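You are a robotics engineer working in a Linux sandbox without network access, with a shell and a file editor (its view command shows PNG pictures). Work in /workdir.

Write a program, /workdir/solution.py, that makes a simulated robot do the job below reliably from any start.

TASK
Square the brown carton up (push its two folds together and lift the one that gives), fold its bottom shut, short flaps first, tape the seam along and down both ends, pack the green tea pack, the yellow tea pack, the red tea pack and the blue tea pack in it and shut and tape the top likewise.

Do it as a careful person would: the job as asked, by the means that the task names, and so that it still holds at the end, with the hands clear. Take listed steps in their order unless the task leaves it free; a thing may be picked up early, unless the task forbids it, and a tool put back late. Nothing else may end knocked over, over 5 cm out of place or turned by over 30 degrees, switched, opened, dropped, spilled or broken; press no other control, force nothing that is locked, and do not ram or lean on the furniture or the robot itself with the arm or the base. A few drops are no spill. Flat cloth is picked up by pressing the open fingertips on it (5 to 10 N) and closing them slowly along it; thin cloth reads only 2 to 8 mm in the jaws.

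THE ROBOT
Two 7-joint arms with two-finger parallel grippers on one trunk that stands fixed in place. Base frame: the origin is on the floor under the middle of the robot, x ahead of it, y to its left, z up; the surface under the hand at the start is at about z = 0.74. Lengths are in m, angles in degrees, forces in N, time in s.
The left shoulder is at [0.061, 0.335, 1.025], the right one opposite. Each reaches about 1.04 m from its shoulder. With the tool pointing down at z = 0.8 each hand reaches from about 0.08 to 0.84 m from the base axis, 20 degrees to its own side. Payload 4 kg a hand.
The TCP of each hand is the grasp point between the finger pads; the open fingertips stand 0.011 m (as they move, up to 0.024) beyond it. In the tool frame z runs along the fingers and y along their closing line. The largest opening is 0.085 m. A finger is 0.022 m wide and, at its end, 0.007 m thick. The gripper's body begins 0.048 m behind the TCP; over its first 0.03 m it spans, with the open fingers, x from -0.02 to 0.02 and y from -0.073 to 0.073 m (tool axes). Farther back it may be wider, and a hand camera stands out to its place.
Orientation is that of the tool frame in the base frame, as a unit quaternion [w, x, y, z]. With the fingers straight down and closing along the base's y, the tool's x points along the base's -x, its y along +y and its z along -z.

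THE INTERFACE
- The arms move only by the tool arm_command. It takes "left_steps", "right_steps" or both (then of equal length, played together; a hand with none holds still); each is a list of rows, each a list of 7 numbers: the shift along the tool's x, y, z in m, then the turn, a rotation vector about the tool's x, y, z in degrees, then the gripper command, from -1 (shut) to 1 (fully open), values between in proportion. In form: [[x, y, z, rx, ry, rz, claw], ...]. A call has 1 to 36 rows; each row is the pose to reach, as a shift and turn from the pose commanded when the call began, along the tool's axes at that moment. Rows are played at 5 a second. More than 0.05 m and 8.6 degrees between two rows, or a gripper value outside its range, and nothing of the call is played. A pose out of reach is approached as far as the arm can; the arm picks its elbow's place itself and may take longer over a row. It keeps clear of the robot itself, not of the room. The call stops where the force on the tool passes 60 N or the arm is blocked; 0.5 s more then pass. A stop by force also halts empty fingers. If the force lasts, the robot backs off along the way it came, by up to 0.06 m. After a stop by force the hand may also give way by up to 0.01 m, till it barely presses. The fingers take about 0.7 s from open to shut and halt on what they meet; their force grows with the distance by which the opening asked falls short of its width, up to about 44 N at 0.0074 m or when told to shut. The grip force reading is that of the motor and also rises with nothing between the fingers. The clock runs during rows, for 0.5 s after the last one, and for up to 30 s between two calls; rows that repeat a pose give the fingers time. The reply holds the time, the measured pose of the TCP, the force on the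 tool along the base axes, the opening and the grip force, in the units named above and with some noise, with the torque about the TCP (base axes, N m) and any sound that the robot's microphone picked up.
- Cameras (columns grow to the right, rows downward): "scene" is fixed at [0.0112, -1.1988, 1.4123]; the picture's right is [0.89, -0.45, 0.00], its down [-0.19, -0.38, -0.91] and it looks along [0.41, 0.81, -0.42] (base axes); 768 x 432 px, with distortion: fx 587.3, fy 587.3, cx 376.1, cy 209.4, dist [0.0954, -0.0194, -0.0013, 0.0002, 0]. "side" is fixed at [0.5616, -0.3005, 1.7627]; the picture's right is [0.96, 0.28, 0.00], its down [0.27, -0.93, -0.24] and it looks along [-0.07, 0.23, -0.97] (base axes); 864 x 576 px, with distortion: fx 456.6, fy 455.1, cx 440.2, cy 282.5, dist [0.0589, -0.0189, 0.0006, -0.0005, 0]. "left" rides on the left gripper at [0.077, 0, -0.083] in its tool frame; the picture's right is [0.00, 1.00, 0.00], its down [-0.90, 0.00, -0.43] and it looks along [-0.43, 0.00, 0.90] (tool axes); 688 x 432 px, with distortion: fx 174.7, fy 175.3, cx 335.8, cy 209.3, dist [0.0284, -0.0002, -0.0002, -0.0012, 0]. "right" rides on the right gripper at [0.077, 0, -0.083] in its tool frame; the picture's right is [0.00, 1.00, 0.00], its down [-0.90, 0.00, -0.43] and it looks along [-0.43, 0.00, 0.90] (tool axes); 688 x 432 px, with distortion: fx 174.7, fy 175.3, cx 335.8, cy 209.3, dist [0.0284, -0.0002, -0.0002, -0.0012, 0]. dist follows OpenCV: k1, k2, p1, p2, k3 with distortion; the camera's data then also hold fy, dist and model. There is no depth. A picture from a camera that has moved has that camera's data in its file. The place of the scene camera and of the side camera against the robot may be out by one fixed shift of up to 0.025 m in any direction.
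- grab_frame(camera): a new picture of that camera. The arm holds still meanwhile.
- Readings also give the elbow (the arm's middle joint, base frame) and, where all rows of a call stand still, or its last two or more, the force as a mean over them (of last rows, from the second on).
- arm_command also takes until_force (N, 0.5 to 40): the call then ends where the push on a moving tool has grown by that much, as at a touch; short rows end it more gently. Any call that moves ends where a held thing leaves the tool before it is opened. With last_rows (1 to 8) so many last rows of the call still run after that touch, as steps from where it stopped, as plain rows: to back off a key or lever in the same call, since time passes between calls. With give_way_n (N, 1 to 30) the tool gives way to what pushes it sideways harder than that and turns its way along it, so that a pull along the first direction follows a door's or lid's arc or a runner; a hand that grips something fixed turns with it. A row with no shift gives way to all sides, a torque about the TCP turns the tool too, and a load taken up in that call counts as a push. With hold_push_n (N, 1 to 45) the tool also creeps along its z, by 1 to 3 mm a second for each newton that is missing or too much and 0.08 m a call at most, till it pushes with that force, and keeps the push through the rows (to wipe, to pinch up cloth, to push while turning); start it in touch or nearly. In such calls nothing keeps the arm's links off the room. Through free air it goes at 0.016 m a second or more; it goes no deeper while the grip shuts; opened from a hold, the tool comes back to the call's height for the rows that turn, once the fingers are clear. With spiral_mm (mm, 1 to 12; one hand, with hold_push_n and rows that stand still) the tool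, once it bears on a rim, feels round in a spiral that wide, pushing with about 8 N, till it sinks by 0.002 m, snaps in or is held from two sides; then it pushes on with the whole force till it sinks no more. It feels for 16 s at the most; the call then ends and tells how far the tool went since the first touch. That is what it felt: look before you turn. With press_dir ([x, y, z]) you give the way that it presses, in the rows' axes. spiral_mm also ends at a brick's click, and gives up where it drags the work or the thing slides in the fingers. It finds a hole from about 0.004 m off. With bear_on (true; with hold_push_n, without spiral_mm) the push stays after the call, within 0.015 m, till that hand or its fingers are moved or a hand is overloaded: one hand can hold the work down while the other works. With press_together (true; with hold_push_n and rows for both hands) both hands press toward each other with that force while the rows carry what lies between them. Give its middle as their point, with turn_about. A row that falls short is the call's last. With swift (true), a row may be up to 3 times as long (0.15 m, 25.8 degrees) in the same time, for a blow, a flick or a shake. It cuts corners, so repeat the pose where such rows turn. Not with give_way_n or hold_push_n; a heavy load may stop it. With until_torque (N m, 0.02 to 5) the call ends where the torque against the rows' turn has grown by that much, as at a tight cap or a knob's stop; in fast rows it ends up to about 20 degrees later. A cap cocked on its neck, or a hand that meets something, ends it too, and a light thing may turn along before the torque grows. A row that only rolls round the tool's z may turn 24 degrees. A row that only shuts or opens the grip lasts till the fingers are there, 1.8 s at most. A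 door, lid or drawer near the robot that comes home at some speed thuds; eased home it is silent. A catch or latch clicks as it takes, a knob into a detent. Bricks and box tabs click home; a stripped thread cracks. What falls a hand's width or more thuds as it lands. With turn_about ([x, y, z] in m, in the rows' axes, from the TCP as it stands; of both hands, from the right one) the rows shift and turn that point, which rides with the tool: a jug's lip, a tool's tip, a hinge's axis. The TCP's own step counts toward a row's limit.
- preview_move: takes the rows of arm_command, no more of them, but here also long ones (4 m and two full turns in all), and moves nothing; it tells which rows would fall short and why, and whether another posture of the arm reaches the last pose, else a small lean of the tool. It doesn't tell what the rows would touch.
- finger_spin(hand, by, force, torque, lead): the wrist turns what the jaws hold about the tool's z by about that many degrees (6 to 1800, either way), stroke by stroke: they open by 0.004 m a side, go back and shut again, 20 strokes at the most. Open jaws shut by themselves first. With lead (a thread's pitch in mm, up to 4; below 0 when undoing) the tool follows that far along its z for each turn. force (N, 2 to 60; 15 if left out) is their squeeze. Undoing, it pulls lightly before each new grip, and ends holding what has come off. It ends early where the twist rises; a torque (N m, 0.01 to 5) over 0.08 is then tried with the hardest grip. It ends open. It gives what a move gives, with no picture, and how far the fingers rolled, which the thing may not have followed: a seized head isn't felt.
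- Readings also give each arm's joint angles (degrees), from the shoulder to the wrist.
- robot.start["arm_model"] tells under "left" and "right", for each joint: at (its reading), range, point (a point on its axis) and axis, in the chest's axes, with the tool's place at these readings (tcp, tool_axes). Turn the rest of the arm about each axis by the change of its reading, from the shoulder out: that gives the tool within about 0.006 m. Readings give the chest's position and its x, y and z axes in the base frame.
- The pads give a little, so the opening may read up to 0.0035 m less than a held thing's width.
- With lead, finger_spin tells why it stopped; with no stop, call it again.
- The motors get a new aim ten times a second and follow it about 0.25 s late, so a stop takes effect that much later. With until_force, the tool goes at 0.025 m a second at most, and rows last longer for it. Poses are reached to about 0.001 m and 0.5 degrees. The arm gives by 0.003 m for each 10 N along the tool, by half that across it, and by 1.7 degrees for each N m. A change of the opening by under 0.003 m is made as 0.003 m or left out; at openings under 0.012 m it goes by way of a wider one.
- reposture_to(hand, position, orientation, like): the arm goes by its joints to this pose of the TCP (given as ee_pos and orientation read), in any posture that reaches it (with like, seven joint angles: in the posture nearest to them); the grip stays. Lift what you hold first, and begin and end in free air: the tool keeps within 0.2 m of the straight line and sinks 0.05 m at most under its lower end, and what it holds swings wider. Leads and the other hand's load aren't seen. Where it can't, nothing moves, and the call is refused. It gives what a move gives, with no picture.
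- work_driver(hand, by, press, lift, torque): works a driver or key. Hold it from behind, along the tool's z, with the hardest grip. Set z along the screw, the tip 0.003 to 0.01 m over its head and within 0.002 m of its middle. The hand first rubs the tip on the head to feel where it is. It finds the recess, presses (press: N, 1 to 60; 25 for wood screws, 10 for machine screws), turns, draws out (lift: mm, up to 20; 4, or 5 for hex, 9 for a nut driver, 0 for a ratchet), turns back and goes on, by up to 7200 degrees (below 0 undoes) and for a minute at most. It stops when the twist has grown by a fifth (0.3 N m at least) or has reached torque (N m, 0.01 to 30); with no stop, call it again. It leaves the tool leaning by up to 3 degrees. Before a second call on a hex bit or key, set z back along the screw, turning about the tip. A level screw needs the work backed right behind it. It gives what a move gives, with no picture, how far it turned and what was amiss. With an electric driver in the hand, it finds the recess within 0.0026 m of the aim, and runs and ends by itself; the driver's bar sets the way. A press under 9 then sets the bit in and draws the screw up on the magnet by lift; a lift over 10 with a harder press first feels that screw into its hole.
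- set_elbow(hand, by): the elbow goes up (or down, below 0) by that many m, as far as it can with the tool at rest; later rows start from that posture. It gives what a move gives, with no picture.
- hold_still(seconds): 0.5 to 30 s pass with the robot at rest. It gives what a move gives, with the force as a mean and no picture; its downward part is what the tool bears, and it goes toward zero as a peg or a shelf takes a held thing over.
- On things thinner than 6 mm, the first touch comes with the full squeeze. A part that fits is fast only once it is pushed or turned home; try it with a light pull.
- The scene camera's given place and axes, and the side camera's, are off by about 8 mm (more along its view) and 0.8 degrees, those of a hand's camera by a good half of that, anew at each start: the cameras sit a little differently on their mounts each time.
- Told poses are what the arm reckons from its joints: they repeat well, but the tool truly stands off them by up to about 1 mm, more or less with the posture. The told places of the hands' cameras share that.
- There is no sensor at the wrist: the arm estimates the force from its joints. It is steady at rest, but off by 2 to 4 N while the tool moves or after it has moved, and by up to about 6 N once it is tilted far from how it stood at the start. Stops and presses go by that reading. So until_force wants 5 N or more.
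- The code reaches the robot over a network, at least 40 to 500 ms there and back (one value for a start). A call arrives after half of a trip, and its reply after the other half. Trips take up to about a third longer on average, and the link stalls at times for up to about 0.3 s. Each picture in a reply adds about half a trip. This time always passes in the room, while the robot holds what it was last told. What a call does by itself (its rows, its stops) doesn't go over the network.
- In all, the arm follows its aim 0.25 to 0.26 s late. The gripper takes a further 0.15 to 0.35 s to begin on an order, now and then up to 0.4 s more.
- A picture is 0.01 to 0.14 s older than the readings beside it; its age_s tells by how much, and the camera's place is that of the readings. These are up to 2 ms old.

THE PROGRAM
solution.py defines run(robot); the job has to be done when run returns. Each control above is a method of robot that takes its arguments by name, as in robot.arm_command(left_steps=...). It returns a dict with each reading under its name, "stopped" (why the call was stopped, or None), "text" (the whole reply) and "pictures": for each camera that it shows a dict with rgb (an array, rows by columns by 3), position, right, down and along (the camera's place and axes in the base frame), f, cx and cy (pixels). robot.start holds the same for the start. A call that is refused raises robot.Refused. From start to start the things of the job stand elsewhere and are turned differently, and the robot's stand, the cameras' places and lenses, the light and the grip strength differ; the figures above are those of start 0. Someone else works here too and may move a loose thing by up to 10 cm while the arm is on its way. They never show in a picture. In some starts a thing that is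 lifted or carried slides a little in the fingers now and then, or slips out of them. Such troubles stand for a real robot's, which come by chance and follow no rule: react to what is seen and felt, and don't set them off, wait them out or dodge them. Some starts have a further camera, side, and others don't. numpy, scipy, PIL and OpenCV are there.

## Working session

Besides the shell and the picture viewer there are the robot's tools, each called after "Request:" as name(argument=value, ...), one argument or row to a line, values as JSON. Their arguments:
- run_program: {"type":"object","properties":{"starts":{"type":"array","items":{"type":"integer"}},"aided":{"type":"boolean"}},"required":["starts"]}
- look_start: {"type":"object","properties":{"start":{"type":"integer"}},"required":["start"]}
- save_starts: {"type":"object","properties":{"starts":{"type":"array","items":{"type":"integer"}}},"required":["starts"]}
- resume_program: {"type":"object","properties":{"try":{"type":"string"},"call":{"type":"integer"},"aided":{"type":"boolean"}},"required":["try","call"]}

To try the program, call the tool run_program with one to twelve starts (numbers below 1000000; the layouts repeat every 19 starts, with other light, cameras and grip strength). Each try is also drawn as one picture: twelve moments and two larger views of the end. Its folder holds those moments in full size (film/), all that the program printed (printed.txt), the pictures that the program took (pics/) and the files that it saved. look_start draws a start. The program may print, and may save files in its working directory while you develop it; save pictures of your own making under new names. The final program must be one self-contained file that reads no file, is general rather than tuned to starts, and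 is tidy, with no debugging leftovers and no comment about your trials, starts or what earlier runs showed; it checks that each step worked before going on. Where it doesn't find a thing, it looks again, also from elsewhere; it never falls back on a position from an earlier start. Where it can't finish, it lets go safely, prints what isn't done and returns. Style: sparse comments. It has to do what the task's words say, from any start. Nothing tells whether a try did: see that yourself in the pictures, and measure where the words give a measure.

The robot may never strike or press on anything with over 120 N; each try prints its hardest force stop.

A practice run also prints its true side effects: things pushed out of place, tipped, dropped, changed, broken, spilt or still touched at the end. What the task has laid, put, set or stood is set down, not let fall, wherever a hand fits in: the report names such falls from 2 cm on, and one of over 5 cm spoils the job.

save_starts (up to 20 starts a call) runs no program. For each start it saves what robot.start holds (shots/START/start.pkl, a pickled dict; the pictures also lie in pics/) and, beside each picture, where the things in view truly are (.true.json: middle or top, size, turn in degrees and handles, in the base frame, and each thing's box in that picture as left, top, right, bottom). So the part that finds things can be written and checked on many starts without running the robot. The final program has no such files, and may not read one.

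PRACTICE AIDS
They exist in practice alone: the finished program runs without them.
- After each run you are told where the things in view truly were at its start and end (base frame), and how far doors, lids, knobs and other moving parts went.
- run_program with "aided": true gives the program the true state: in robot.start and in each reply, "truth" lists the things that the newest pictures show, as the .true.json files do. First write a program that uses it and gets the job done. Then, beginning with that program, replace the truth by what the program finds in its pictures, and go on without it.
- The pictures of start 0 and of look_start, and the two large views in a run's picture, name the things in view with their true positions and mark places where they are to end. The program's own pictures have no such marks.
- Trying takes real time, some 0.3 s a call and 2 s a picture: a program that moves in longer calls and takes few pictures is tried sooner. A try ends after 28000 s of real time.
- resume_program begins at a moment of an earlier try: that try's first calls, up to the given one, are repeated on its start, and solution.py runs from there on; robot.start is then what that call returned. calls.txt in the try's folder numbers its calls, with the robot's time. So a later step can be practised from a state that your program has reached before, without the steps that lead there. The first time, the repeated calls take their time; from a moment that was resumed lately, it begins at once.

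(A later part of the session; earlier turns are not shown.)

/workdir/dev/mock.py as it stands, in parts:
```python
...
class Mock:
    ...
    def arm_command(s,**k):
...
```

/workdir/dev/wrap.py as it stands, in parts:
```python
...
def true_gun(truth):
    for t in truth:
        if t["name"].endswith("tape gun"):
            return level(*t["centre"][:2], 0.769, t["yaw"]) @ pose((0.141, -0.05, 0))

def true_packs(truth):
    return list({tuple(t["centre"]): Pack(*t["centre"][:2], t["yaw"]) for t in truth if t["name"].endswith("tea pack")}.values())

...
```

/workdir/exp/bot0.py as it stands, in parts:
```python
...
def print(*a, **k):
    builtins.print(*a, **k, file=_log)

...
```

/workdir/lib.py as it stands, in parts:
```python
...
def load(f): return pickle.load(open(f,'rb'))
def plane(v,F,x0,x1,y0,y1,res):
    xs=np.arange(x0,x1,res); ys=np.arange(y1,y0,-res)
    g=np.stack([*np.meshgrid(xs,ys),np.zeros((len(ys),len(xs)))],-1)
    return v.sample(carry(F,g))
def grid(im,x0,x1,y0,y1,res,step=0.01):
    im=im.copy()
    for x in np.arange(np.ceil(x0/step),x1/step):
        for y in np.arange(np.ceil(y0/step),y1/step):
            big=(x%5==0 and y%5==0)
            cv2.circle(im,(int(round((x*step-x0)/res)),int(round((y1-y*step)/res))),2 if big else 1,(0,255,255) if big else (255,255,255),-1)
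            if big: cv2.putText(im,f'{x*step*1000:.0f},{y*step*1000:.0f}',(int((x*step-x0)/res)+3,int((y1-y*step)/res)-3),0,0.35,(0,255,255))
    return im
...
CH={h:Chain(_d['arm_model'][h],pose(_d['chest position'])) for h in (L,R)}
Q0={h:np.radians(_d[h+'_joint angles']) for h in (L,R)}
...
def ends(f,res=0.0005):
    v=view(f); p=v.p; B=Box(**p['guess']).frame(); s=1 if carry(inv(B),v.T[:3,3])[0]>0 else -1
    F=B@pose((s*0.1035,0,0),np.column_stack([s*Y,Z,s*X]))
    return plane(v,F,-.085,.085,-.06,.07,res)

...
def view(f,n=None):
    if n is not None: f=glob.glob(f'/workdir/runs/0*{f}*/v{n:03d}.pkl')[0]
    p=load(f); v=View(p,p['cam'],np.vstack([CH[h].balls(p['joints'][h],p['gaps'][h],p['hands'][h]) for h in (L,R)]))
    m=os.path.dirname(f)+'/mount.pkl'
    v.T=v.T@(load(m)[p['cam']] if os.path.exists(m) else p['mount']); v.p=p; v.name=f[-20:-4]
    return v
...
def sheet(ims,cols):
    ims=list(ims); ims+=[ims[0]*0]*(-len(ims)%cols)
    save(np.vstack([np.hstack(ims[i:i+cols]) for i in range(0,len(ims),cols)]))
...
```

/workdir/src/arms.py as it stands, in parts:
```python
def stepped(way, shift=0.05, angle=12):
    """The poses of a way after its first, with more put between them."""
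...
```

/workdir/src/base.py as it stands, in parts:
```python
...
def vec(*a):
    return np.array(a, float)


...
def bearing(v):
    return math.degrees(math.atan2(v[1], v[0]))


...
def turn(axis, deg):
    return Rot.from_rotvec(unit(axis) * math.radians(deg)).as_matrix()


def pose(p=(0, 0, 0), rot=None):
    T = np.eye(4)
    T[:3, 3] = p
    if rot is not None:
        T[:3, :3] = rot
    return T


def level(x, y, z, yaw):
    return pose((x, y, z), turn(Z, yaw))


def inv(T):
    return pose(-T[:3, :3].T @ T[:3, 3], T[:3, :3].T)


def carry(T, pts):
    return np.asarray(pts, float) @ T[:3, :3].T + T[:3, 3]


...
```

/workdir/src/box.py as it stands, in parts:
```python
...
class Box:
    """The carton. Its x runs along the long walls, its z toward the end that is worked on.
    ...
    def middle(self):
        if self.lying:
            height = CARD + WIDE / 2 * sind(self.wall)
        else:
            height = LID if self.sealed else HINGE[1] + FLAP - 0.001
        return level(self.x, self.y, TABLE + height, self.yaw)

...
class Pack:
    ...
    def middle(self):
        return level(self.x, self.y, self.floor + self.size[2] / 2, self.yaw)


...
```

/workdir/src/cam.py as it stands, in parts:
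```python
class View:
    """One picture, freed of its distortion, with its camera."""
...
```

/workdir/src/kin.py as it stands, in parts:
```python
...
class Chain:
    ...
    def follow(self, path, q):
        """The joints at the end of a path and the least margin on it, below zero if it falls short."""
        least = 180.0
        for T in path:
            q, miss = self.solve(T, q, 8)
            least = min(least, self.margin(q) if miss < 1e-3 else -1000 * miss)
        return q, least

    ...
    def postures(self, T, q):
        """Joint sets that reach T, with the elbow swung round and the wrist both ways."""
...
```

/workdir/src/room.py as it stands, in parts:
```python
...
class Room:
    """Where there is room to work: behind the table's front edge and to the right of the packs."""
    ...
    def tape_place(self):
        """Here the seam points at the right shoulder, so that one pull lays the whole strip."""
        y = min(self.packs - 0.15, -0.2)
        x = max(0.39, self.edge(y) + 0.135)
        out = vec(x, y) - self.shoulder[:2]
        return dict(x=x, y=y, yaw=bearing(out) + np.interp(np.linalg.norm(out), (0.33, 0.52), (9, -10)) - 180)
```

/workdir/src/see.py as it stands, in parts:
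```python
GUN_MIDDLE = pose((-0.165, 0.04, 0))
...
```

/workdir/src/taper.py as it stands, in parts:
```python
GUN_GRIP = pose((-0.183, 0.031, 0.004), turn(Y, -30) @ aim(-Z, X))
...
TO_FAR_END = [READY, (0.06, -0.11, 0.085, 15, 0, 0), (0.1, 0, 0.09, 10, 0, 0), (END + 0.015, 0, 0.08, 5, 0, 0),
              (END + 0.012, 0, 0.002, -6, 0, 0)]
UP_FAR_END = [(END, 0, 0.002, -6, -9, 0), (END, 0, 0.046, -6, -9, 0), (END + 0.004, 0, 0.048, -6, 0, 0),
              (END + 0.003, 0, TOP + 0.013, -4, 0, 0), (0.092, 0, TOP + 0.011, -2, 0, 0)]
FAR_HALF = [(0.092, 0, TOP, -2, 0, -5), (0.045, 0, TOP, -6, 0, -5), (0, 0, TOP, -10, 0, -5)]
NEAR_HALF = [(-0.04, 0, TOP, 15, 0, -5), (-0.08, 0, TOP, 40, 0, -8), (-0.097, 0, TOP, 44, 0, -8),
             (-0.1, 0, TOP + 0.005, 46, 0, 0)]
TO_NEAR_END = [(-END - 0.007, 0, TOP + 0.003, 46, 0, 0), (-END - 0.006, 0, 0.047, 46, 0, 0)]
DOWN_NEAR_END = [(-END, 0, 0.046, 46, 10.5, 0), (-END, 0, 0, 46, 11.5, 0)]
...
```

```bash
cd /workdir && ls runs/044_start16 | tr '\n' ' ' && rm -f tmp/a.png && ./py -c "
from lib import *
ims=[]
for n in (153,154):
    f=f'/workdir/runs/044_start16/v{n}.pkl'
    v=view(f); print(v.hand)
    ims.append(cv2.resize(v.rgb,(688,432))); ims.append(cv2.resize(ends(f),(688,432)))
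sheet(ims,2)
"
```

```text
calls.txt film film.png log.txt pics printed.txt solution.py state000.pkl state022.pkl state030.pkl state039.pkl state052.pkl state062.pkl state079.pkl state090.pkl state158.pkl state166.pkl state174.pkl v005.pkl v006.pkl v009.pkl v010.pkl v013.pkl v014.pkl v017.pkl v018.pkl v021.pkl v022.pkl v025.pkl v026.pkl v033.pkl v034.pkl v042.pkl v043.pkl v055.pkl v056.pkl v065.pkl v066.pkl v084.pkl v085.pkl v095.pkl v096.pkl v104.pkl v109.pkl v112.pkl v119.pkl v133.pkl v142.pkl v145.pkl v153.pkl v154.pkl v161.pkl v162.pkl v169.pkl v170.pkl v177.pkl v178.pkl left
right
```

View /workdir/tmp/a.png

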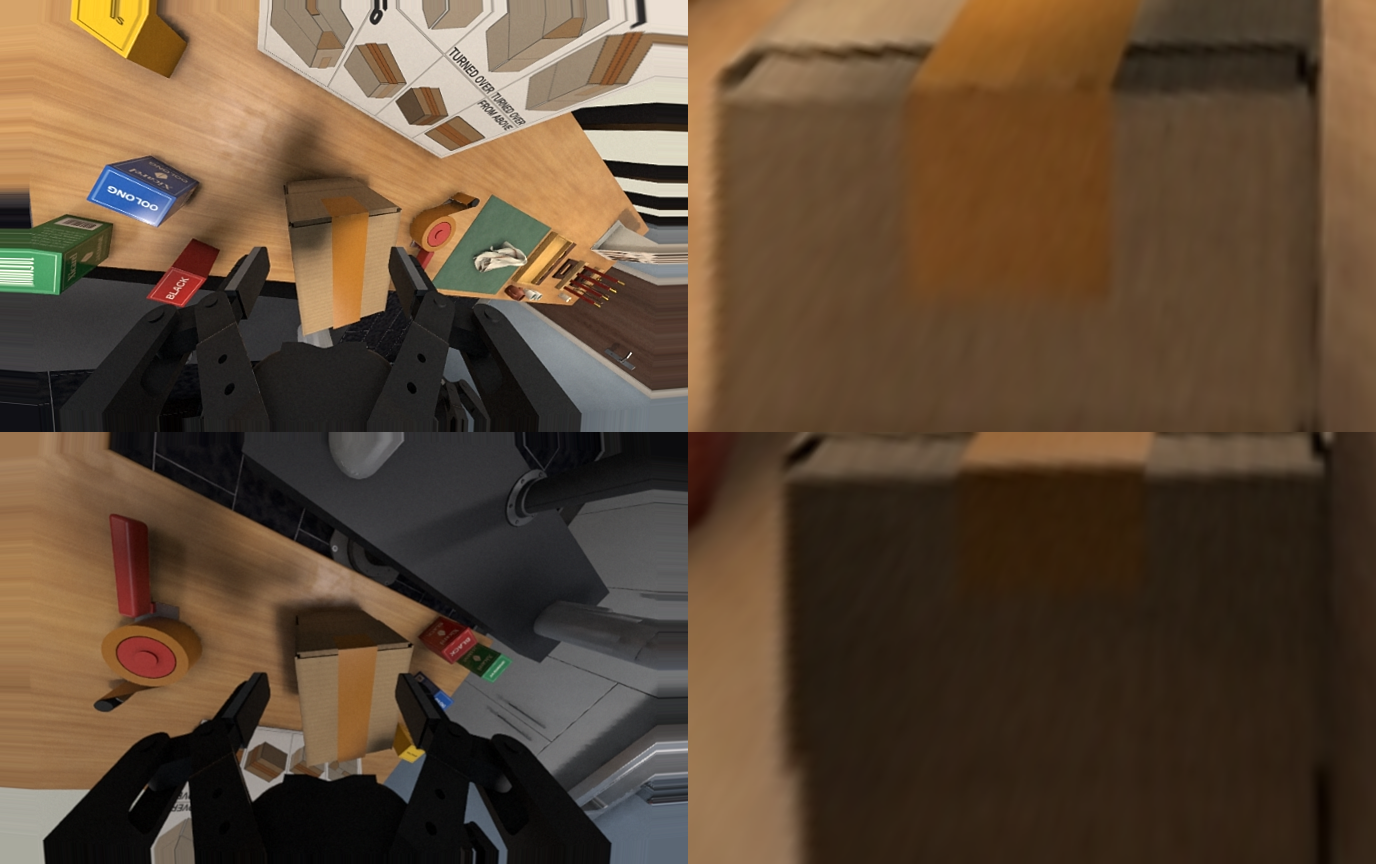

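```bash
cd /workdir; grep -H -B2 -A1 snap runs/04[0-3]*/log.txt | cut -c6-210
```

```text
041_start18/log.txt-115 [216] tape:36 R:e-4,1,-1 F-8,-2,-7 g23.9 | 0.464 -0.202 y-162.9 w89.9 f[90 90 90 90] >heard: rip
041_start18/log.txt-116 [218] tape:36 R:e-4,1,-1 F-7,-3,-7 g24.4 | 0.464 -0.202 y-162.9 w89.9 f[90 90 90 90] >heard: rip
041_start18/log.txt:117 [224] tape:37 R:F-2,0,-8 g22.1 | 0.464 -0.202 y-162.9 w89.9 f[90 90 90 90] >heard: snap
041_start18/log.txt-118 [226] tape:39 L:e0,1,-44 F2,-3,-1 g74.3 | 0.463 -0.201 y-162.8 w89.9 f[90 90 90 90] >stopped in row 3 (left hand): the held thing left the tool; the commanded pose is now the measur

043_start14/log.txt-100 [210] tape:35 L:e0,-2,11 F2,1,12 g76.0 | 0.431 -0.270 y-166.1 w89.9 f[90 90 90 90]
043_start14/log.txt-101 [215] tape:36 R:e-4,0,0 F-9,-3,-1 g23.2 | 0.439 -0.268 y-165.0 w89.9 f[90 90 90 90] >heard: rip, rip
043_start14/log.txt:102 [221] tape:37 R:F-2,-2,-3 g22.0 | 0.440 -0.267 y-164.8 w90.0 f[90 90 90 90] >heard: snap
043_start14/log.txt-103 [222] tape:39 L:e0,-1,-43 F1,-1,-4 g74.8 | 0.436 -0.267 y-164.8 w90.0 f[90 90 90 90] >stopped in row 3 (left hand): the held thing left the tool; the commanded pose is now the measu

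043_start14/log.txt-270 [590] take_gun:13 R:F-3,-1,-3 g22.0 | 0.433 -0.268 y-165.8 w90.1 f[90 90 90 90]
043_start14/log.txt-271 [593] tape:29 R:F-2,0,-3 g22.0 | 0.433 -0.268 y-165.8 w90.1 f[90 90 90 90]
043_start14/log.txt:272 [600] tape:30 R:e8,4,9 F12,7,11 g35.2 | 0.433 -0.268 y-165.9 w90.1 f[90 90 90 90] >heard: rip, snap, rip, snap, rip, rip
043_start14/log.txt:273 [601] tape:31 L:e-1,0,-11 F1,0,-1 g74.8 | 0.261 -0.325 y-180.1 w90.1 f[90 90 89 89] off 22mm 27d >heard: snap >stopped in row 4 (left hand): the held thing left the tool; the comman
043_start14/log.txt-274 [602] tape:31 L:F2,0,-1 g74.8 R:F-1,0,-3 g22.0 | 0.262 -0.326 y-180.2 w90.1 f[90 90 89 89] off 23mm 30d

043_start18/log.txt-93 [184] tape:29 R:F-3,1,-8 g22.1 | 0.460 -0.201 y-162.9 w89.9 f[90 90 90 90]
043_start18/log.txt-94 [191] tape:30 R:e6,3,9 F10,5,6 g35.7 | 0.460 -0.202 y-162.9 w89.9 f[90 90 90 90] >heard: rip, rip, rip
043_start18/log.txt:95 [192] tape:31 L:e0,1,-9 F0,-1,-2 g73.5 | 0.228 -0.300 y-179.9 w90.5 f[90 90 89 89] off 43mm 44d >heard: snap >stopped in row 4 (left hand): the held thing left the tool; the commande
043_start18/log.txt-96 [193] tape:31 L:F-1,0,0 g73.5 R:F-2,1,-8 g22.1 | 0.228 -0.301 y-180.6 w90.5 f[90 90 89 89] off 43mm 43d

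043_start9/log.txt-100 [190] tape:35 L:e1,-2,12 F0,5,15 g76.3 | 0.502 -0.202 y-167.4 w89.9 f[90 90 90 90]
043_start9/log.txt-101 [195] tape:36 R:e-5,1,-1 F-10,-1,-4 g23.5 | 0.505 -0.201 y-167.2 w89.9 f[90 90 90 90] >heard: rip, rip
043_start9/log.txt:102 [201] tape:37 R:F-1,3,-5 g22.4 | 0.508 -0.200 y-166.9 w89.9 f[90 90 90 90] >heard: snap
043_start9/log.txt-103 [202] tape:39 L:e0,0,-45 F-1,2,-1 g74.8 | 0.503 -0.198 y-166.7 w89.9 f[90 90 90 90] >stopped in row 3 (left hand): the held thing left the tool; the commanded pose is now the measure
```

```bash
cd /workdir && sed -n '104,108p' runs/044_start16/calls.txt | cut -c1-300; ls dev exp tmp | tr '\n' ' '; ls shots | tr '\n' ' '; grep -l "grasp" runs/*/log.txt runs/*/printed.txt | head
```

```text
104 216.3 s grab_frame
105 218.8 s arm_command
106 220.2 s arm_command
107 224.8 s arm_command
108 226.0 s hold_still
dev: mock.py probe.py tapesearch.py wrap.py  exp: bot0.py e1.py e10.py e11.py e12.py e13.py e2.py e3.py e4.py e5.py e6.py e7.py e8.py e9.py  tmp: a.png b.py c.py cal.py d.py g.py l.txt maps.py o.py o1.txt o2.txt o3.txt o4.txt r.txt s.py scene.png side0.png side1.png t.py t2.py t3.py t4.py t5.py t6.py t7.py 0 1 10 11 12 13 14 15 16 17 18 2 3 4 5 6 7 8 9 runs/002_start12/printed.txt
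```

```bash
cd /workdir && cat > solution.py <<'E'
def run(robot):
    out=[]
    for n in range(2):
        r=robot.arm_command(left_steps=[[0,0,0,0,0,0,-1]]*3,right_steps=[[0,0,0,0,0,0,-1]]*3)
    print(r["left_grasp_force"],r["right_grasp_force"],r["right_finger_gap"])
E
cat dev/tapesearch.py | head -60
```

```text
from lib import *
exec(open('/workdir/src/arms.py').read())
import sys
from multiprocessing import Pool
def way(beta,far,near,rf,rn,gx=-0.183):
    G=pose((gx,0.031,0.004),turn(Y,-beta)@aim(-Z,X))
    def t(x,z,lean,tw=0,rho=0):
        T=pose((x,0,z),turn(X,rho)@turn(Y,-lean)@np.column_stack([-Z,X,-Y]))@G
        return pose(T[:3,3],turn(Y,-tw)@T[:3,:3])
    return [t(.11,0,far,-7,rf),t(.11,.07,far,-7,rf),t(.09,.063,0),t(.02,.063,-10),t(-.04,.063,15),t(-.118,.063,near,0,rn),t(-.11,.045,near,6,rn),t(-.11,0,near,6,rn)]
def margin(w):
    ch=CH[R]; path=w[:1]+stepped(w)
    d=[stretch(R,T) for T in path]
    if max(d)>.73 or min(d)<.25: return -1000*max(max(d)-.73,.25-min(d))-10
    best=-9
    for q in ch.postures(w[0],Q0[R])[::2]+ch.postures(w[0],Q0[R])[1::4]:
        if ch.margin(q)>best: best=max(best,ch.follow(path,q)[1])
    return best
def job(a):
    cfg,D=a; out=[]
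    w=way(*cfg)
    for dy in range(-16,25,4):
        out.append((min(margin([level(0.057+D*cosd(12),-.335+D*sind(12),.74+h,12+dy)@T for T in w]) for h in (.1215,.052)),dy))
    m,dy=max(out); return '%4d@%3d'%(m,dy)
if __name__=='__main__':
    Ds=(.3,.34,.38,.42,.46)
    print(' '*26,Ds)
    with Pool(2) as p:
        for cfg in eval(sys.argv[1]): print('%-26s'%(cfg,),*p.map(job,[(cfg,D) for D in Ds]),flush=True)
```

Request:
run_program(
  starts=[16,18,9,14,0],
  aided=true,
)

```text
start 16: the program ran to its end; ended at 3 s after 2 calls; force stops 0; side effects: none; picture: runs/045_start16/film.png
truly, at the start (base frame, m): brown carton middle [0.39, -0.14, 0.742], turned -86.0 degrees; tea pack middle [0.247, 0.161, 0.78], turned -179.0 degrees; brown carton inside top [0.346, -0.143, 0.813], turned -86.0 degrees; tea pack middle [0.561, 0.134, 0.78], turned -102.0 degrees; tea pack middle [0.245, 0.012, 0.78], turned -16.0 degrees; tea pack middle [0.381, 0.081, 0.78], turned 77.0 degrees; brown carton left wall middle [0.388, -0.11, 0.748], turned to 2.0 degrees (shut 90.0, open 0.0); brown carton left top flap middle [0.47, -0.103, 0.748], turned to 0.0 degrees (shut 90.0, open 0.0); brown carton front top flap middle [0.477, -0.133, 0.742], turned to 0.0 degrees (shut 90.0, open 0.0); brown carton back wall middle [0.401, -0.279, 0.751], turned to 178.0 degrees (shut 90.0, open 0.0); brown carton back top flap middle [0.487, -0.272, 0.751], turned to 0.0 degrees (shut 90.0, open 0.0); brown carton left bottom flap middle [0.306, -0.116, 0.748], turned to 0.0 degrees (shut 90.0, open 0.0); brown carton front bottom flap middle [0.304, -0.146, 0.742], turned to 0.0 degrees (shut 90.0, open 0.0); brown carton right wall middle [0.404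, -0.309, 0.744], turned to 2.0 degrees (shut 90.0, open 0.0); brown carton right top flap middle [0.486, -0.303, 0.744], turned to -0.0 degrees (shut 90.0, open 0.0); brown carton back bottom flap middle [0.315, -0.286, 0.751], turned to 0.0 degrees (shut 90.0, open 0.0)
truly, at the end (base frame, m): brown carton middle [0.39, -0.14, 0.742], turned -86.0 degrees; tea pack middle [0.247, 0.161, 0.78], turned -179.0 degrees; brown carton inside top [0.346, -0.143, 0.813], turned -86.0 degrees; tea pack middle [0.561, 0.134, 0.78], turned -102.0 degrees; tea pack middle [0.245, 0.012, 0.78], turned -16.0 degrees; tea pack middle [0.381, 0.081, 0.78], turned 77.0 degrees; brown carton left wall middle [0.388, -0.11, 0.748], turned to 2.0 degrees (shut 90.0, open 0.0); brown carton left top flap middle [0.47, -0.103, 0.748], turned to 0.0 degrees (shut 90.0, open 0.0); brown carton front top flap middle [0.477, -0.133, 0.742], turned to 0.0 degrees (shut 90.0, open 0.0); brown carton back wall middle [0.401, -0.279, 0.751], turned to 178.0 degrees (shut 90.0, open 0.0); brown carton back top flap middle [0.487, -0.272, 0.751], turned to 0.0 degrees (shut 90.0, open 0.0); brown carton left bottom flap middle [0.306, -0.116, 0.748], turned to 0.0 degrees (shut 90.0, open 0.0); brown carton front bottom flap middle [0.304, -0.146, 0.742], turned to 0.0 degrees (shut 90.0, open 0.0); brown carton right wall middle [0.404, -0.309, 0.744], turned to 2.0 degrees (shut 90.0, open 0.0); brown carton right top flap middle [0.486, -0.303, 0.744], turned to -0.0 degrees (shut 90.0, open 0.0); brown carton back bottom flap middle [0.315, -0.286, 0.751], turned to 0.0 degrees (shut 90.0, open 0.0)
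truly, parts that move: brown carton left wall turns from 90 (shut) to 0 (open) degrees: 2 at the start, 2 to 2 on the way, 2 at the end; brown carton left top flap turns from 90 (shut) to 0 (open) degrees: 0 at the start, 0 to 0 on the way, 0 at the end; brown carton front top flap turns from 90 (shut) to 0 (open) degrees: 0 at the start, 0 to 0 on the way, 0 at the end; brown carton back wall turns from 90 (shut) to 0 (open) degrees: 178 at the start, 178 to 178 on the way, 178 at the end; brown carton back top flap turns from 90 (shut) to 0 (open) degrees: 0 at the start, 0 to 0 on the way, 0 at the end; brown carton left bottom flap turns from 90 (shut) to 0 (open) degrees: 0 at the start, 0 to 0 on the way, 0 at the end; brown carton front bottom flap turns from 90 (shut) to 0 (open) degrees: 0 at the start, 0 to 0 on the way, 0 at the end; brown carton right wall turns from 90 (shut) to 0 (open) degrees: 2 at the start, 2 to 2 on the way, 2 at the end
16.6 16.1 0.0

start 18: the program ran to its end; ended at 4 s after 2 calls; force stops 0; side effects: none; picture: runs/045_start18/film.png
truly, at the start (base frame, m): brown carton middle [0.495, -0.165, 0.742], turned -99.0 degrees; tea pack middle [0.347, 0.006, 0.78], turned -178.0 degrees; brown carton inside top [0.451, -0.158, 0.813], turned -99.0 degrees; tea pack middle [0.53, 0.144, 0.78], turned -96.0 degrees; tea pack middle [0.633, 0.176, 0.78], turned -82.0 degrees; tea pack middle [0.605, 0.039, 0.78], turned 132.0 degrees; brown carton left bottom flap middle [0.418, -0.123, 0.748], turned to 0.0 degrees (shut 90.0, open 0.0); brown carton front bottom flap middle [0.409, -0.152, 0.742], turned to 0.0 degrees (shut 90.0, open 0.0); brown carton left wall middle [0.499, -0.135, 0.748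], turned to 2.0 degrees (shut 90.0, open 0.0); brown carton back bottom flap middle [0.388, -0.29, 0.751], turned to 0.0 degrees (shut 90.0, open 0.0); brown carton back wall middle [0.473, -0.303, 0.751], turned to 178.0 degrees (shut 90.0, open 0.0); brown carton left top flap middle [0.581, -0.148, 0.748], turned to 0.0 degrees (shut 90.0, open 0.0); brown carton front top flap middle [0.58, -0.179, 0.742], turned to 0.0 degrees (shut 90.0, open 0.0); brown carton back top flap middle [0.558, -0.317, 0.751], turned to 0.0 degrees (shut 90.0, open 0.0)
truly, at the end (base frame, m): brown carton middle [0.495, -0.165, 0.742], turned -99.0 degrees; tea pack middle [0.347, 0.006, 0.78], turned -178.0 degrees; brown carton inside top [0.451, -0.158, 0.813], turned -99.0 degrees; tea pack middle [0.53, 0.144, 0.78], turned -96.0 degrees; tea pack middle [0.633, 0.176, 0.78], turned -82.0 degrees; tea pack middle [0.605, 0.039, 0.78], turned 132.0 degrees; brown carton left bottom flap middle [0.418, -0.123, 0.748], turned to 0.0 degrees (shut 90.0, open 0.0); brown carton front bottom flap middle [0.409, -0.152, 0.742], turned to 0.0 degrees (shut 90.0, open 0.0); brown carton left wall middle [0.499, -0.135, 0.748], turned to 2.0 degrees (shut 90.0, open 0.0); brown carton back bottom flap middle [0.388, -0.29, 0.751], turned to 0.0 degrees (shut 90.0, open 0.0); brown carton back wall middle [0.473, -0.303, 0.751], turned to 178.0 degrees (shut 90.0, open 0.0); brown carton left top flap middle [0.581, -0.148, 0.748], turned to 0.0 degrees (shut 90.0, open 0.0); brown carton front top flap middle [0.58, -0.179, 0.742], turned to 0.0 degrees (shut 90.0, open 0.0); brown carton back top flap middle [0.558, -0.317, 0.751], turned to 0.0 degrees (shut 90.0, open 0.0)
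truly, parts that move: brown carton left bottom flap turns from 90 (shut) to 0 (open) degrees: 0 at the start, 0 to 0 on the way, 0 at the end; brown carton front bottom flap turns from 90 (shut) to 0 (open) degrees: 0 at the start, 0 to 0 on the way, 0 at the end; brown carton left wall turns from 90 (shut) to 0 (open) degrees: 2 at the start, 2 to 2 on the way, 2 at the end; brown carton back bottom flap turns from 90 (shut) to 0 (open) degrees: 0 at the start, 0 to 0 on the way, 0 at the end; brown carton back wall turns from 90 (shut) to 0 (open) degrees: 178 at the start, 178 to 178 on the way, 178 at the end; brown carton left top flap turns from 90 (shut) to 0 (open) degrees: 0 at the start, 0 to 0 on the way, 0 at the end; brown carton front top flap turns from 90 (shut) to 0 (open) degrees: 0 at the start, 0 to 0 on the way, 0 at the end; brown carton back top flap turns from 90 (shut) to 0 (open) degrees: 0 at the start, 0 to 0 on the way, 0 at the end
26.1 25.5 0.0

start 9: the program ran to its end; ended at 3 s after 2 calls; force stops 0; side effects: none; picture: runs/045_start9/film.png
truly, at the start (base frame, m): brown carton middle [0.556, -0.137, 0.742], turned -115.0 degrees; tea pack middle [0.663, 0.195, 0.78], turned 174.0 degrees; brown carton inside top [0.515, -0.118, 0.813], turned -115.0 degrees; tea pack middle [0.409, 0.168, 0.78], turned 3.0 degrees; tea pack middle [0.558, 0.078, 0.78], turned -179.0 degrees; tea pack middle [0.56, 0.161, 0.78], turned -159.0 degrees; brown carton back wall middle [0.497, -0.264, 0.751], turned to 178.0 degrees (shut 90.0, open 0.0); brown carton back bottom flap middle [0.419, -0.228, 0.751], turned to 0.0 degrees (shut 90.0, open 0.0); brown carton left wall middle [0.568, -0.109, 0.748],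 turned to 2.0 degrees (shut 90.0, open 0.0); brown carton front bottom flap middle [0.477, -0.101, 0.742], turned to 0.0 degrees (shut 90.0, open 0.0); brown carton left bottom flap middle [0.493, -0.075, 0.748], turned to 0.0 degrees (shut 90.0, open 0.0); brown carton back top flap middle [0.576, -0.3, 0.751], turned to 0.0 degrees (shut 90.0, open 0.0); brown carton right bottom flap middle [0.41, -0.257, 0.744], turned to -0.0 degrees (shut 90.0, open 0.0); brown carton front top flap middle [0.634, -0.173, 0.742], turned to 0.0 degrees (shut 90.0, open 0.0); brown carton left top flap middle [0.643, -0.144, 0.748], turned to 0.0 degrees (shut 90.0, open 0.0); carton leaflet middle [0.903, -0.121, 0.873], turned -80.0 degrees
truly, at the end (base frame, m): brown carton middle [0.556, -0.137, 0.742], turned -115.0 degrees; tea pack middle [0.663, 0.195, 0.78], turned 174.0 degrees; brown carton inside top [0.515, -0.118, 0.813], turned -115.0 degrees; tea pack middle [0.409, 0.168, 0.78], turned 3.0 degrees; tea pack middle [0.558, 0.078, 0.78], turned -179.0 degrees; tea pack middle [0.56, 0.161, 0.78], turned -159.0 degrees; brown carton back wall middle [0.497, -0.264, 0.751], turned to 178.0 degrees (shut 90.0, open 0.0); brown carton back bottom flap middle [0.419, -0.228, 0.751], turned to 0.0 degrees (shut 90.0, open 0.0); brown carton left wall middle [0.568, -0.109, 0.748], turned to 2.0 degrees (shut 90.0, open 0.0); brown carton front bottom flap middle [0.477, -0.101, 0.742], turned to 0.0 degrees (shut 90.0, open 0.0); brown carton left bottom flap middle [0.493, -0.075, 0.748], turned to 0.0 degrees (shut 90.0, open 0.0); brown carton back top flap middle [0.576, -0.3, 0.751], turned to 0.0 degrees (shut 90.0, open 0.0); brown carton right bottom flap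 middle [0.41, -0.257, 0.744], turned to -0.0 degrees (shut 90.0, open 0.0); brown carton front top flap middle [0.634, -0.173, 0.742], turned to 0.0 degrees (shut 90.0, open 0.0); brown carton left top flap middle [0.643, -0.144, 0.748], turned to 0.0 degrees (shut 90.0, open 0.0); carton leaflet middle [0.903, -0.121, 0.873], turned -80.0 degrees
truly, parts that move: brown carton back wall turns from 90 (shut) to 0 (open) degrees: 178 at the start, 178 to 178 on the way, 178 at the end; brown carton back bottom flap turns from 90 (shut) to 0 (open) degrees: 0 at the start, 0 to 0 on the way, 0 at the end; brown carton left wall turns from 90 (shut) to 0 (open) degrees: 2 at the start, 2 to 2 on the way, 2 at the end; brown carton front bottom flap turns from 90 (shut) to 0 (open) degrees: 0 at the start, 0 to 0 on the way, 0 at the end; brown carton left bottom flap turns from 90 (shut) to 0 (open) degrees: 0 at the start, 0 to 0 on the way, 0 at the end; brown carton back top flap turns from 90 (shut) to 0 (open) degrees: 0 at the start, 0 to 0 on the way, 0 at the end; brown carton right bottom flap turns from 90 (shut) to 0 (open) degrees: -0 at the start, -0 to -0 on the way, -0 at the end; brown carton front top flap turns from 90 (shut) to 0 (open) degrees: 0 at the start, 0 to 0 on the way, 0 at the end
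33.8 22.6 0.0

start 14: the program ran to its end; ended at 3 s after 2 calls; force stops 0; side effects: none; picture: runs/045_start14/film.png
truly, at the start (base frame, m): brown carton middle [0.433, -0.261, 0.742], turned -76.0 degrees; tea pack middle [0.387, -0.077, 0.78], turned -152.0 degrees; brown carton inside top [0.389, -0.271, 0.813], turned -76.0 degrees; tea pack middle [0.404, 0.026, 0.78], turned -71.0 degrees; tea pack middle [0.503, -0.075, 0.78], turned -66.0 degrees; tea pack middle [0.607, 0.077, 0.78], turned -48.0 degrees; brown carton left wall middle [0.425, -0.231, 0.748], turned to 2.0 degrees (shut 90.0, open 0.0); brown carton left top flap middle [0.505, -0.212, 0.748], turned to 0.0 degrees (shut 90.0, open 0.0); brown carton back wall middle [0.466, -0.396, 0.751], turned to 178.0 degrees (shut 90.0, open 0.0); brown carton front top flap middle [0.517, -0.24, 0.742], turned to 0.0 degrees (shut 90.0, open 0.0); brown carton back top flap middle [0.55, -0.376, 0.751], turned to 0.0 degrees (shut 90.0, open 0.0); brown carton left bottom flap middle [0.345, -0.251, 0.748], turned to 0.0 degrees (shut 90.0, open 0.0); brown carton front bottom flap middle [0.349, -0.281, 0.742], turned to 0.0 degrees (shut 90.0, open 0.0); brown carton back bottom flap middle [0.382, -0.417, 0.751], turned to 0.0 degrees (shut 90.0, open 0.0); brown carton right wall middle [0.473, -0.426, 0.744], turned to 2.0 degrees (shut 90.0, open 0.0); brown carton right top flap middle [0.553, -0.406, 0.744], turned to -0.0 degrees (shut 90.0, open 0.0)
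truly, at the end (base frame, m): brown carton middle [0.433, -0.261, 0.742], turned -76.0 degrees; tea pack middle [0.387, -0.077, 0.78], turned -152.0 degrees; brown carton inside top [0.389, -0.271, 0.813], turned -76.0 degrees; tea pack middle [0.404, 0.026, 0.78], turned -71.0 degrees; tea pack middle [0.503, -0.075, 0.78], turned -66.0 degrees; tea pack middle [0.607, 0.077, 0.78], turned -48.0 degrees; brown carton left wall middle [0.425, -0.231, 0.748], turned to 2.0 degrees (shut 90.0, open 0.0); brown carton left top flap middle [0.505, -0.212, 0.748], turned to 0.0 degrees (shut 90.0, open 0.0); brown carton back wall middle [0.466, -0.396, 0.751], turned to 178.0 degrees (shut 90.0, open 0.0); brown carton front top flap middle [0.517, -0.24, 0.742], turned to 0.0 degrees (shut 90.0, open 0.0); brown carton back top flap middle [0.55, -0.376, 0.751], turned to 0.0 degrees (shut 90.0, open 0.0); brown carton left bottom flap middle [0.345, -0.251, 0.748], turned to 0.0 degrees (shut 90.0, open 0.0); brown carton front bottom flap middle [0.349, -0.281, 0.742], turned to 0.0 degrees (shut 90.0, open 0.0); brown carton back bottom flap middle [0.382, -0.417, 0.751], turned to 0.0 degrees (shut 90.0, open 0.0); brown carton right wall middle [0.473, -0.426, 0.744], turned to 2.0 degrees (shut 90.0, open 0.0); brown carton right top flap middle [0.553, -0.406, 0.744], turned to -0.0 degrees (shut 90.0, open 0.0)
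truly, parts that move: brown carton left wall turns from 90 (shut) to 0 (open) degrees: 2 at the start, 2 to 2 on the way, 2 at the end; brown carton left top flap turns from 90 (shut) to 0 (open) degrees: 0 at the start, 0 to 0 on the way, 0 at the end; brown carton back wall turns from 90 (shut) to 0 (open) degrees: 178 at the start, 178 to 178 on the way, 178 at the end; brown carton front top flap turns from 90 (shut) to 0 (open) degrees: 0 at the start, 0 to 0 on the way, 0 at the end; brown carton back top flap turns from 90 (shut) to 0 (open) degrees: 0 at the start, 0 to 0 on the way, 0 at the end; brown carton left bottom flap turns from 90 (shut) to 0 (open) degrees: 0 at the start, 0 to 0 on the way, 0 at the end; brown carton front bottom flap turns from 90 (shut) to 0 (open) degrees: 0 at the start, 0 to 0 on the way, 0 at the end; brown carton back bottom flap turns from 90 (shut) to 0 (open) degrees: 0 at the start, 0 to 0 on the way, 0 at the end
34.0 33.6 0.0

start 0: the program ran to its end; ended at 3 s after 2 calls; force stops 0; side effects: none; picture: runs/045_start0/film.png
truly, at the start (base frame, m): brown carton middle [0.527, -0.166, 0.742], turned -83.0 degrees; tea pack middle [0.366, -0.013, 0.78], turned 149.0 degrees; brown carton inside top [0.483, -0.171, 0.813], turned -83.0 degrees; tea pack middle [0.356, 0.114, 0.78], turned -166.0 degrees; tea pack middle [0.501, 0.018, 0.78], turned -63.0 degrees; tea pack middle [0.626, 0.01, 0.78], turned -125.0 degrees; brown carton left bottom flap middle [0.442, -0.145, 0.748], turned to 0.0 degrees (shut 90.0, open 0.0); brown carton front bottom flap middle [0.441, -0.176, 0.742], turned to 0.0 degrees (shut 90.0, open 0.0); brown carton back bottom flap middle [0.458, -0.315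, 0.751], turned to 0.0 degrees (shut 90.0, open 0.0); brown carton left wall middle [0.524, -0.136, 0.748], turned to 2.0 degrees (shut 90.0, open 0.0); brown carton right bottom flap middle [0.465, -0.344, 0.744], turned to -0.0 degrees (shut 90.0, open 0.0); brown carton back wall middle [0.544, -0.305, 0.751], turned to 178.0 degrees (shut 90.0, open 0.0); brown carton right wall middle [0.547, -0.335, 0.744], turned to 2.0 degrees (shut 90.0, open 0.0); brown carton left top flap middle [0.605, -0.126, 0.748], turned to 0.0 degrees (shut 90.0, open 0.0); brown carton front top flap middle [0.613, -0.155, 0.742], turned to 0.0 degrees (shut 90.0, open 0.0); brown carton back top flap middle [0.629, -0.294, 0.751], turned to 0.0 degrees (shut 90.0, open 0.0)
truly, at the end (base frame, m): brown carton middle [0.527, -0.166, 0.742], turned -83.0 degrees; tea pack middle [0.366, -0.013, 0.78], turned 149.0 degrees; brown carton inside top [0.483, -0.171, 0.813], turned -83.0 degrees; tea pack middle [0.356, 0.114, 0.78], turned -166.0 degrees; tea pack middle [0.501, 0.018, 0.78], turned -63.0 degrees; tea pack middle [0.626, 0.01, 0.78], turned -125.0 degrees; brown carton left bottom flap middle [0.442, -0.145, 0.748], turned to 0.0 degrees (shut 90.0, open 0.0); brown carton front bottom flap middle [0.441, -0.176, 0.742], turned to 0.0 degrees (shut 90.0, open 0.0); brown carton back bottom flap middle [0.458, -0.315, 0.751], turned to 0.0 degrees (shut 90.0, open 0.0); brown carton left wall middle [0.524, -0.136, 0.748], turned to 2.0 degrees (shut 90.0, open 0.0); brown carton right bottom flap middle [0.465, -0.344, 0.744], turned to -0.0 degrees (shut 90.0, open 0.0); brown carton back wall middle [0.544, -0.305, 0.751], turned to 178.0 degrees (shut 90.0,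 open 0.0); brown carton right wall middle [0.547, -0.335, 0.744], turned to 2.0 degrees (shut 90.0, open 0.0); brown carton left top flap middle [0.605, -0.126, 0.748], turned to 0.0 degrees (shut 90.0, open 0.0); brown carton front top flap middle [0.613, -0.155, 0.742], turned to 0.0 degrees (shut 90.0, open 0.0); brown carton back top flap middle [0.629, -0.294, 0.751], turned to 0.0 degrees (shut 90.0, open 0.0)
truly, parts that move: brown carton left bottom flap turns from 90 (shut) to 0 (open) degrees: 0 at the start, 0 to 0 on the way, 0 at the end; brown carton front bottom flap turns from 90 (shut) to 0 (open) degrees: 0 at the start, 0 to 0 on the way, 0 at the end; brown carton back bottom flap turns from 90 (shut) to 0 (open) degrees: 0 at the start, 0 to 0 on the way, 0 at the end; brown carton left wall turns from 90 (shut) to 0 (open) degrees: 2 at the start, 2 to 2 on the way, 2 at the end; brown carton right bottom flap turns from 90 (shut) to 0 (open) degrees: -0 at the start, -0 to -0 on the way, -0 at the end; brown carton back wall turns from 90 (shut) to 0 (open) degrees: 178 at the start, 178 to 178 on the way, 178 at the end; brown carton right wall turns from 90 (shut) to 0 (open) degrees: 2 at the start, 2 to 2 on the way, 2 at the end; brown carton left top flap turns from 90 (shut) to 0 (open) degrees: 0 at the start, 0 to 0 on the way, 0 at the end
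33.8 34.9 0.0
```

```bash
cd /workdir
cat > tmp/k.py <<'E'
from lib import *
from multiprocessing import Pool
def tp(row,k,c):
    *roller, lean, px, pz = row
    T = pose(roller, turn(Y, -lean) @ np.column_stack([-Z, X, -Y])) @ GUN_GRIP
    f = vec(px, 0, pz)
    return pose(T[:3, 3] + k * f, turn(Y, c * np.cross(roller - T[:3, 3], f)[1]) @ T[:3, :3])
def margin(w):
    ch=CH[R]; path=w[:1]+stepped(w); best=-99
    for q in ch.postures(w[0],Q0[R]):
        if ch.margin(q)>best: best=max(best,ch.follow(path,q)[1])
    return best
def job(a):
    (far,near),(front,packs)=a
    r=object.__new__(Room); r.front,r.slope,r.packs,r.shoulder=front,-0.08,packs,CH[R].points[1]
    out=[]
    for sealed in (False,True):
        S=Box(**r.tape_place(),wall=90,lying=False,sealed=sealed).middle()@level(0,0,0,180)
        rows=TO_FAR_END+UP_FAR_END+FAR_HALF+NEAR_HALF+TO_NEAR_END+DOWN_NEAR_END
        rows=[(*q[:3],near if q[3]==46 else far if q[3]==-6 and q[0]>.1 else q[3],*q[4:]) for q in rows]
        w=[S@tp(q,0.0005,6) for q in rows]
        G=w[-1]@inv(GUN_GRIP)
        out.append('%3d/%3d'%(margin(w),1000*np.linalg.norm(carry(G,(-.29,.031,0))-CH[R].points[1])))
    return ' '.join(out)+' |'
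if __name__=='__main__':
    print(CH[R].points[:2])
    with Pool(2) as p:
        for cfg in ((-6,46),(-6,50),(-6,55),(-12,46),(-18,46)):
            print(cfg,*p.map(job,[(cfg,l) for l in ((.22,-.03),(.22,-.12),(.31,-.12),(.32,-.03),(.39,.03))]),flush=True)
E
./py tmp/k.py
```

```text
[[ 0.06   -0.33    0.8965]
 [ 0.0572 -0.3346  1.0249]]
(-6, 46)  13/ 76  14/ 65 |  14/ 71  16/ 59 |  10/ 95  11/ 87 |   8/113   9/106 | -22/180   4/176 |
(-6, 50)  13/ 60  14/ 63 |  14/ 58  16/ 62 |  10/ 77  11/ 79 |   8/ 95   9/ 97 | -22/164   3/166 |
(-6, 55)  13/ 44  14/ 69 |  13/ 49  16/ 73 |  10/ 57  11/ 78 |   8/ 75   8/ 92 | -22/147   1/157 |
(-12, 46)   6/ 76  13/ 65 |   8/ 71  14/ 59 |   1/ 95   9/ 87 | -24/113   6/106 | -80/180 -42/176 |
(-18, 46) -14/ 76   5/ 65 |   1/ 71   7/ 59 | -84/ 95 -11/ 87 | -72/113 -55/106 | -99/180 -82/176 |
```

```bash
cd /workdir && cat > tmp/rooms.py <<'E'
from lib import *
out={}
for n in range(19):
    d=load(f'shots/{n}/start.pkl')
    vs=[View(p,c) for c,p in d['pictures'].items()]
    tr=[]
    for f in glob.glob(f'shots/{n}/**/*.true.json',recursive=True):
        t=json.load(open(f)); tr+=t if isinstance(t,list) else t.get('things',[])
    packs=true_packs(tr); g=true_gun(tr)
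    lf=[t for t in tr if 'leaflet' in t['name']]
    r=Room(vs,packs,CH[R].points[1]); out[n]=dict(vars(r),gun=g,all=[(p.x,p.y,p.yaw) for p in packs])
    print(n,'%.3f %.2f packs %.2f n%d'%(r.front,r.slope,r.packs,len(packs)),'leaf',lf and (lf[0]['centre'][:2],lf[0]['yaw']),'gun',g is not None and ((g@GUN_MIDDLE)[:2,3].round(2),round(bearing(g[:,0]))),{k:round(float(v),2) for k,v in r.tape_place().items()})
pickle.dump(out,open('tmp/rooms.pkl','wb'))
E
./py tmp/rooms.py
```

```text
0 0.272 -0.08 packs -0.05 n4 leaf [] gun False {'x': 0.4, 'y': -0.2, 'yaw': -153.6}
1 0.362 -0.07 packs -0.06 n4 leaf ([0.804, -0.121], -71.0) gun False {'x': 0.49, 'y': -0.21, 'yaw': -167.49}
2 0.311 -0.07 packs -0.02 n4 leaf [] gun False {'x': 0.44, 'y': -0.2, 'yaw': -159.06}
3 0.323 -0.07 packs 0.00 n4 leaf [] gun False {'x': 0.45, 'y': -0.2, 'yaw': -160.75}
4 0.374 -0.08 packs 0.04 n4 leaf [] gun False {'x': 0.5, 'y': -0.2, 'yaw': -167.5}
5 0.368 -0.07 packs 0.04 n4 leaf [] gun False {'x': 0.5, 'y': -0.2, 'yaw': -166.84}
6 0.281 -0.09 packs 0.05 n4 leaf ([0.786, -0.131], -92.0) gun False {'x': 0.41, 'y': -0.2, 'yaw': -154.43}
7 0.212 -0.09 packs -0.01 n4 leaf ([0.734, -0.183], -86.0) gun False {'x': 0.39, 'y': -0.2, 'yaw': -151.88}
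8 0.326 -0.07 packs 0.04 n4 leaf [] gun False {'x': 0.45, 'y': -0.2, 'yaw': -161.16}
9 0.374 -0.07 packs 0.04 n4 leaf ([0.903, -0.121], -80.0) gun False {'x': 0.5, 'y': -0.2, 'yaw': -167.64}
10 0.275 -0.07 packs 0.02 n4 leaf ([0.79, -0.175], -78.0) gun False {'x': 0.4, 'y': -0.2, 'yaw': -153.84}
11 0.266 -0.07 packs -0.01 n4 leaf [] gun False {'x': 0.39, 'y': -0.2, 'yaw': -152.49}
12 0.266 -0.08 packs -0.01 n4 leaf ([0.824, -0.135], -80.0) gun (array([ 0.6 , -0.53]), 7) {'x': 0.39, 'y': -0.2, 'yaw': -152.33}
13 0.275 -0.08 packs 0.06 n4 leaf [] gun False {'x': 0.4, 'y': -0.2, 'yaw': -153.69}
14 0.311 -0.08 packs -0.12 n4 leaf [] gun False {'x': 0.44, 'y': -0.27, 'yaw': -167.27}
15 0.218 -0.08 packs -0.11 n4 leaf ([0.707, -0.302], -96.0) gun False {'x': 0.39, 'y': -0.26, 'yaw': -160.04}
16 0.212 -0.07 packs -0.03 n4 leaf [] gun False {'x': 0.39, 'y': -0.2, 'yaw': -151.88}
17 0.311 -0.08 packs -0.05 n4 leaf [] gun False {'x': 0.44, 'y': -0.2, 'yaw': -159.03}
18 0.326 -0.09 packs -0.03 n4 leaf [] gun False {'x': 0.45, 'y': -0.2, 'yaw': -160.89}
```

```bash
cd /workdir && rm -f tmp/a.png && ./py -c "
from lib import *
ims=[]
for n in (104,154):
    v=view('44_start16',n); G=v.p['gun']@pose((0,0,-0.027))
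    im=plane(v,G,-.31,.03,-.04,.13,0.0003)
    ims.append(grid(np.uint8(255*(im/255)**.6),-.31,.03,-.04,.13,0.0003))
sheet(ims,1)
"
```

```text
(no output)
```

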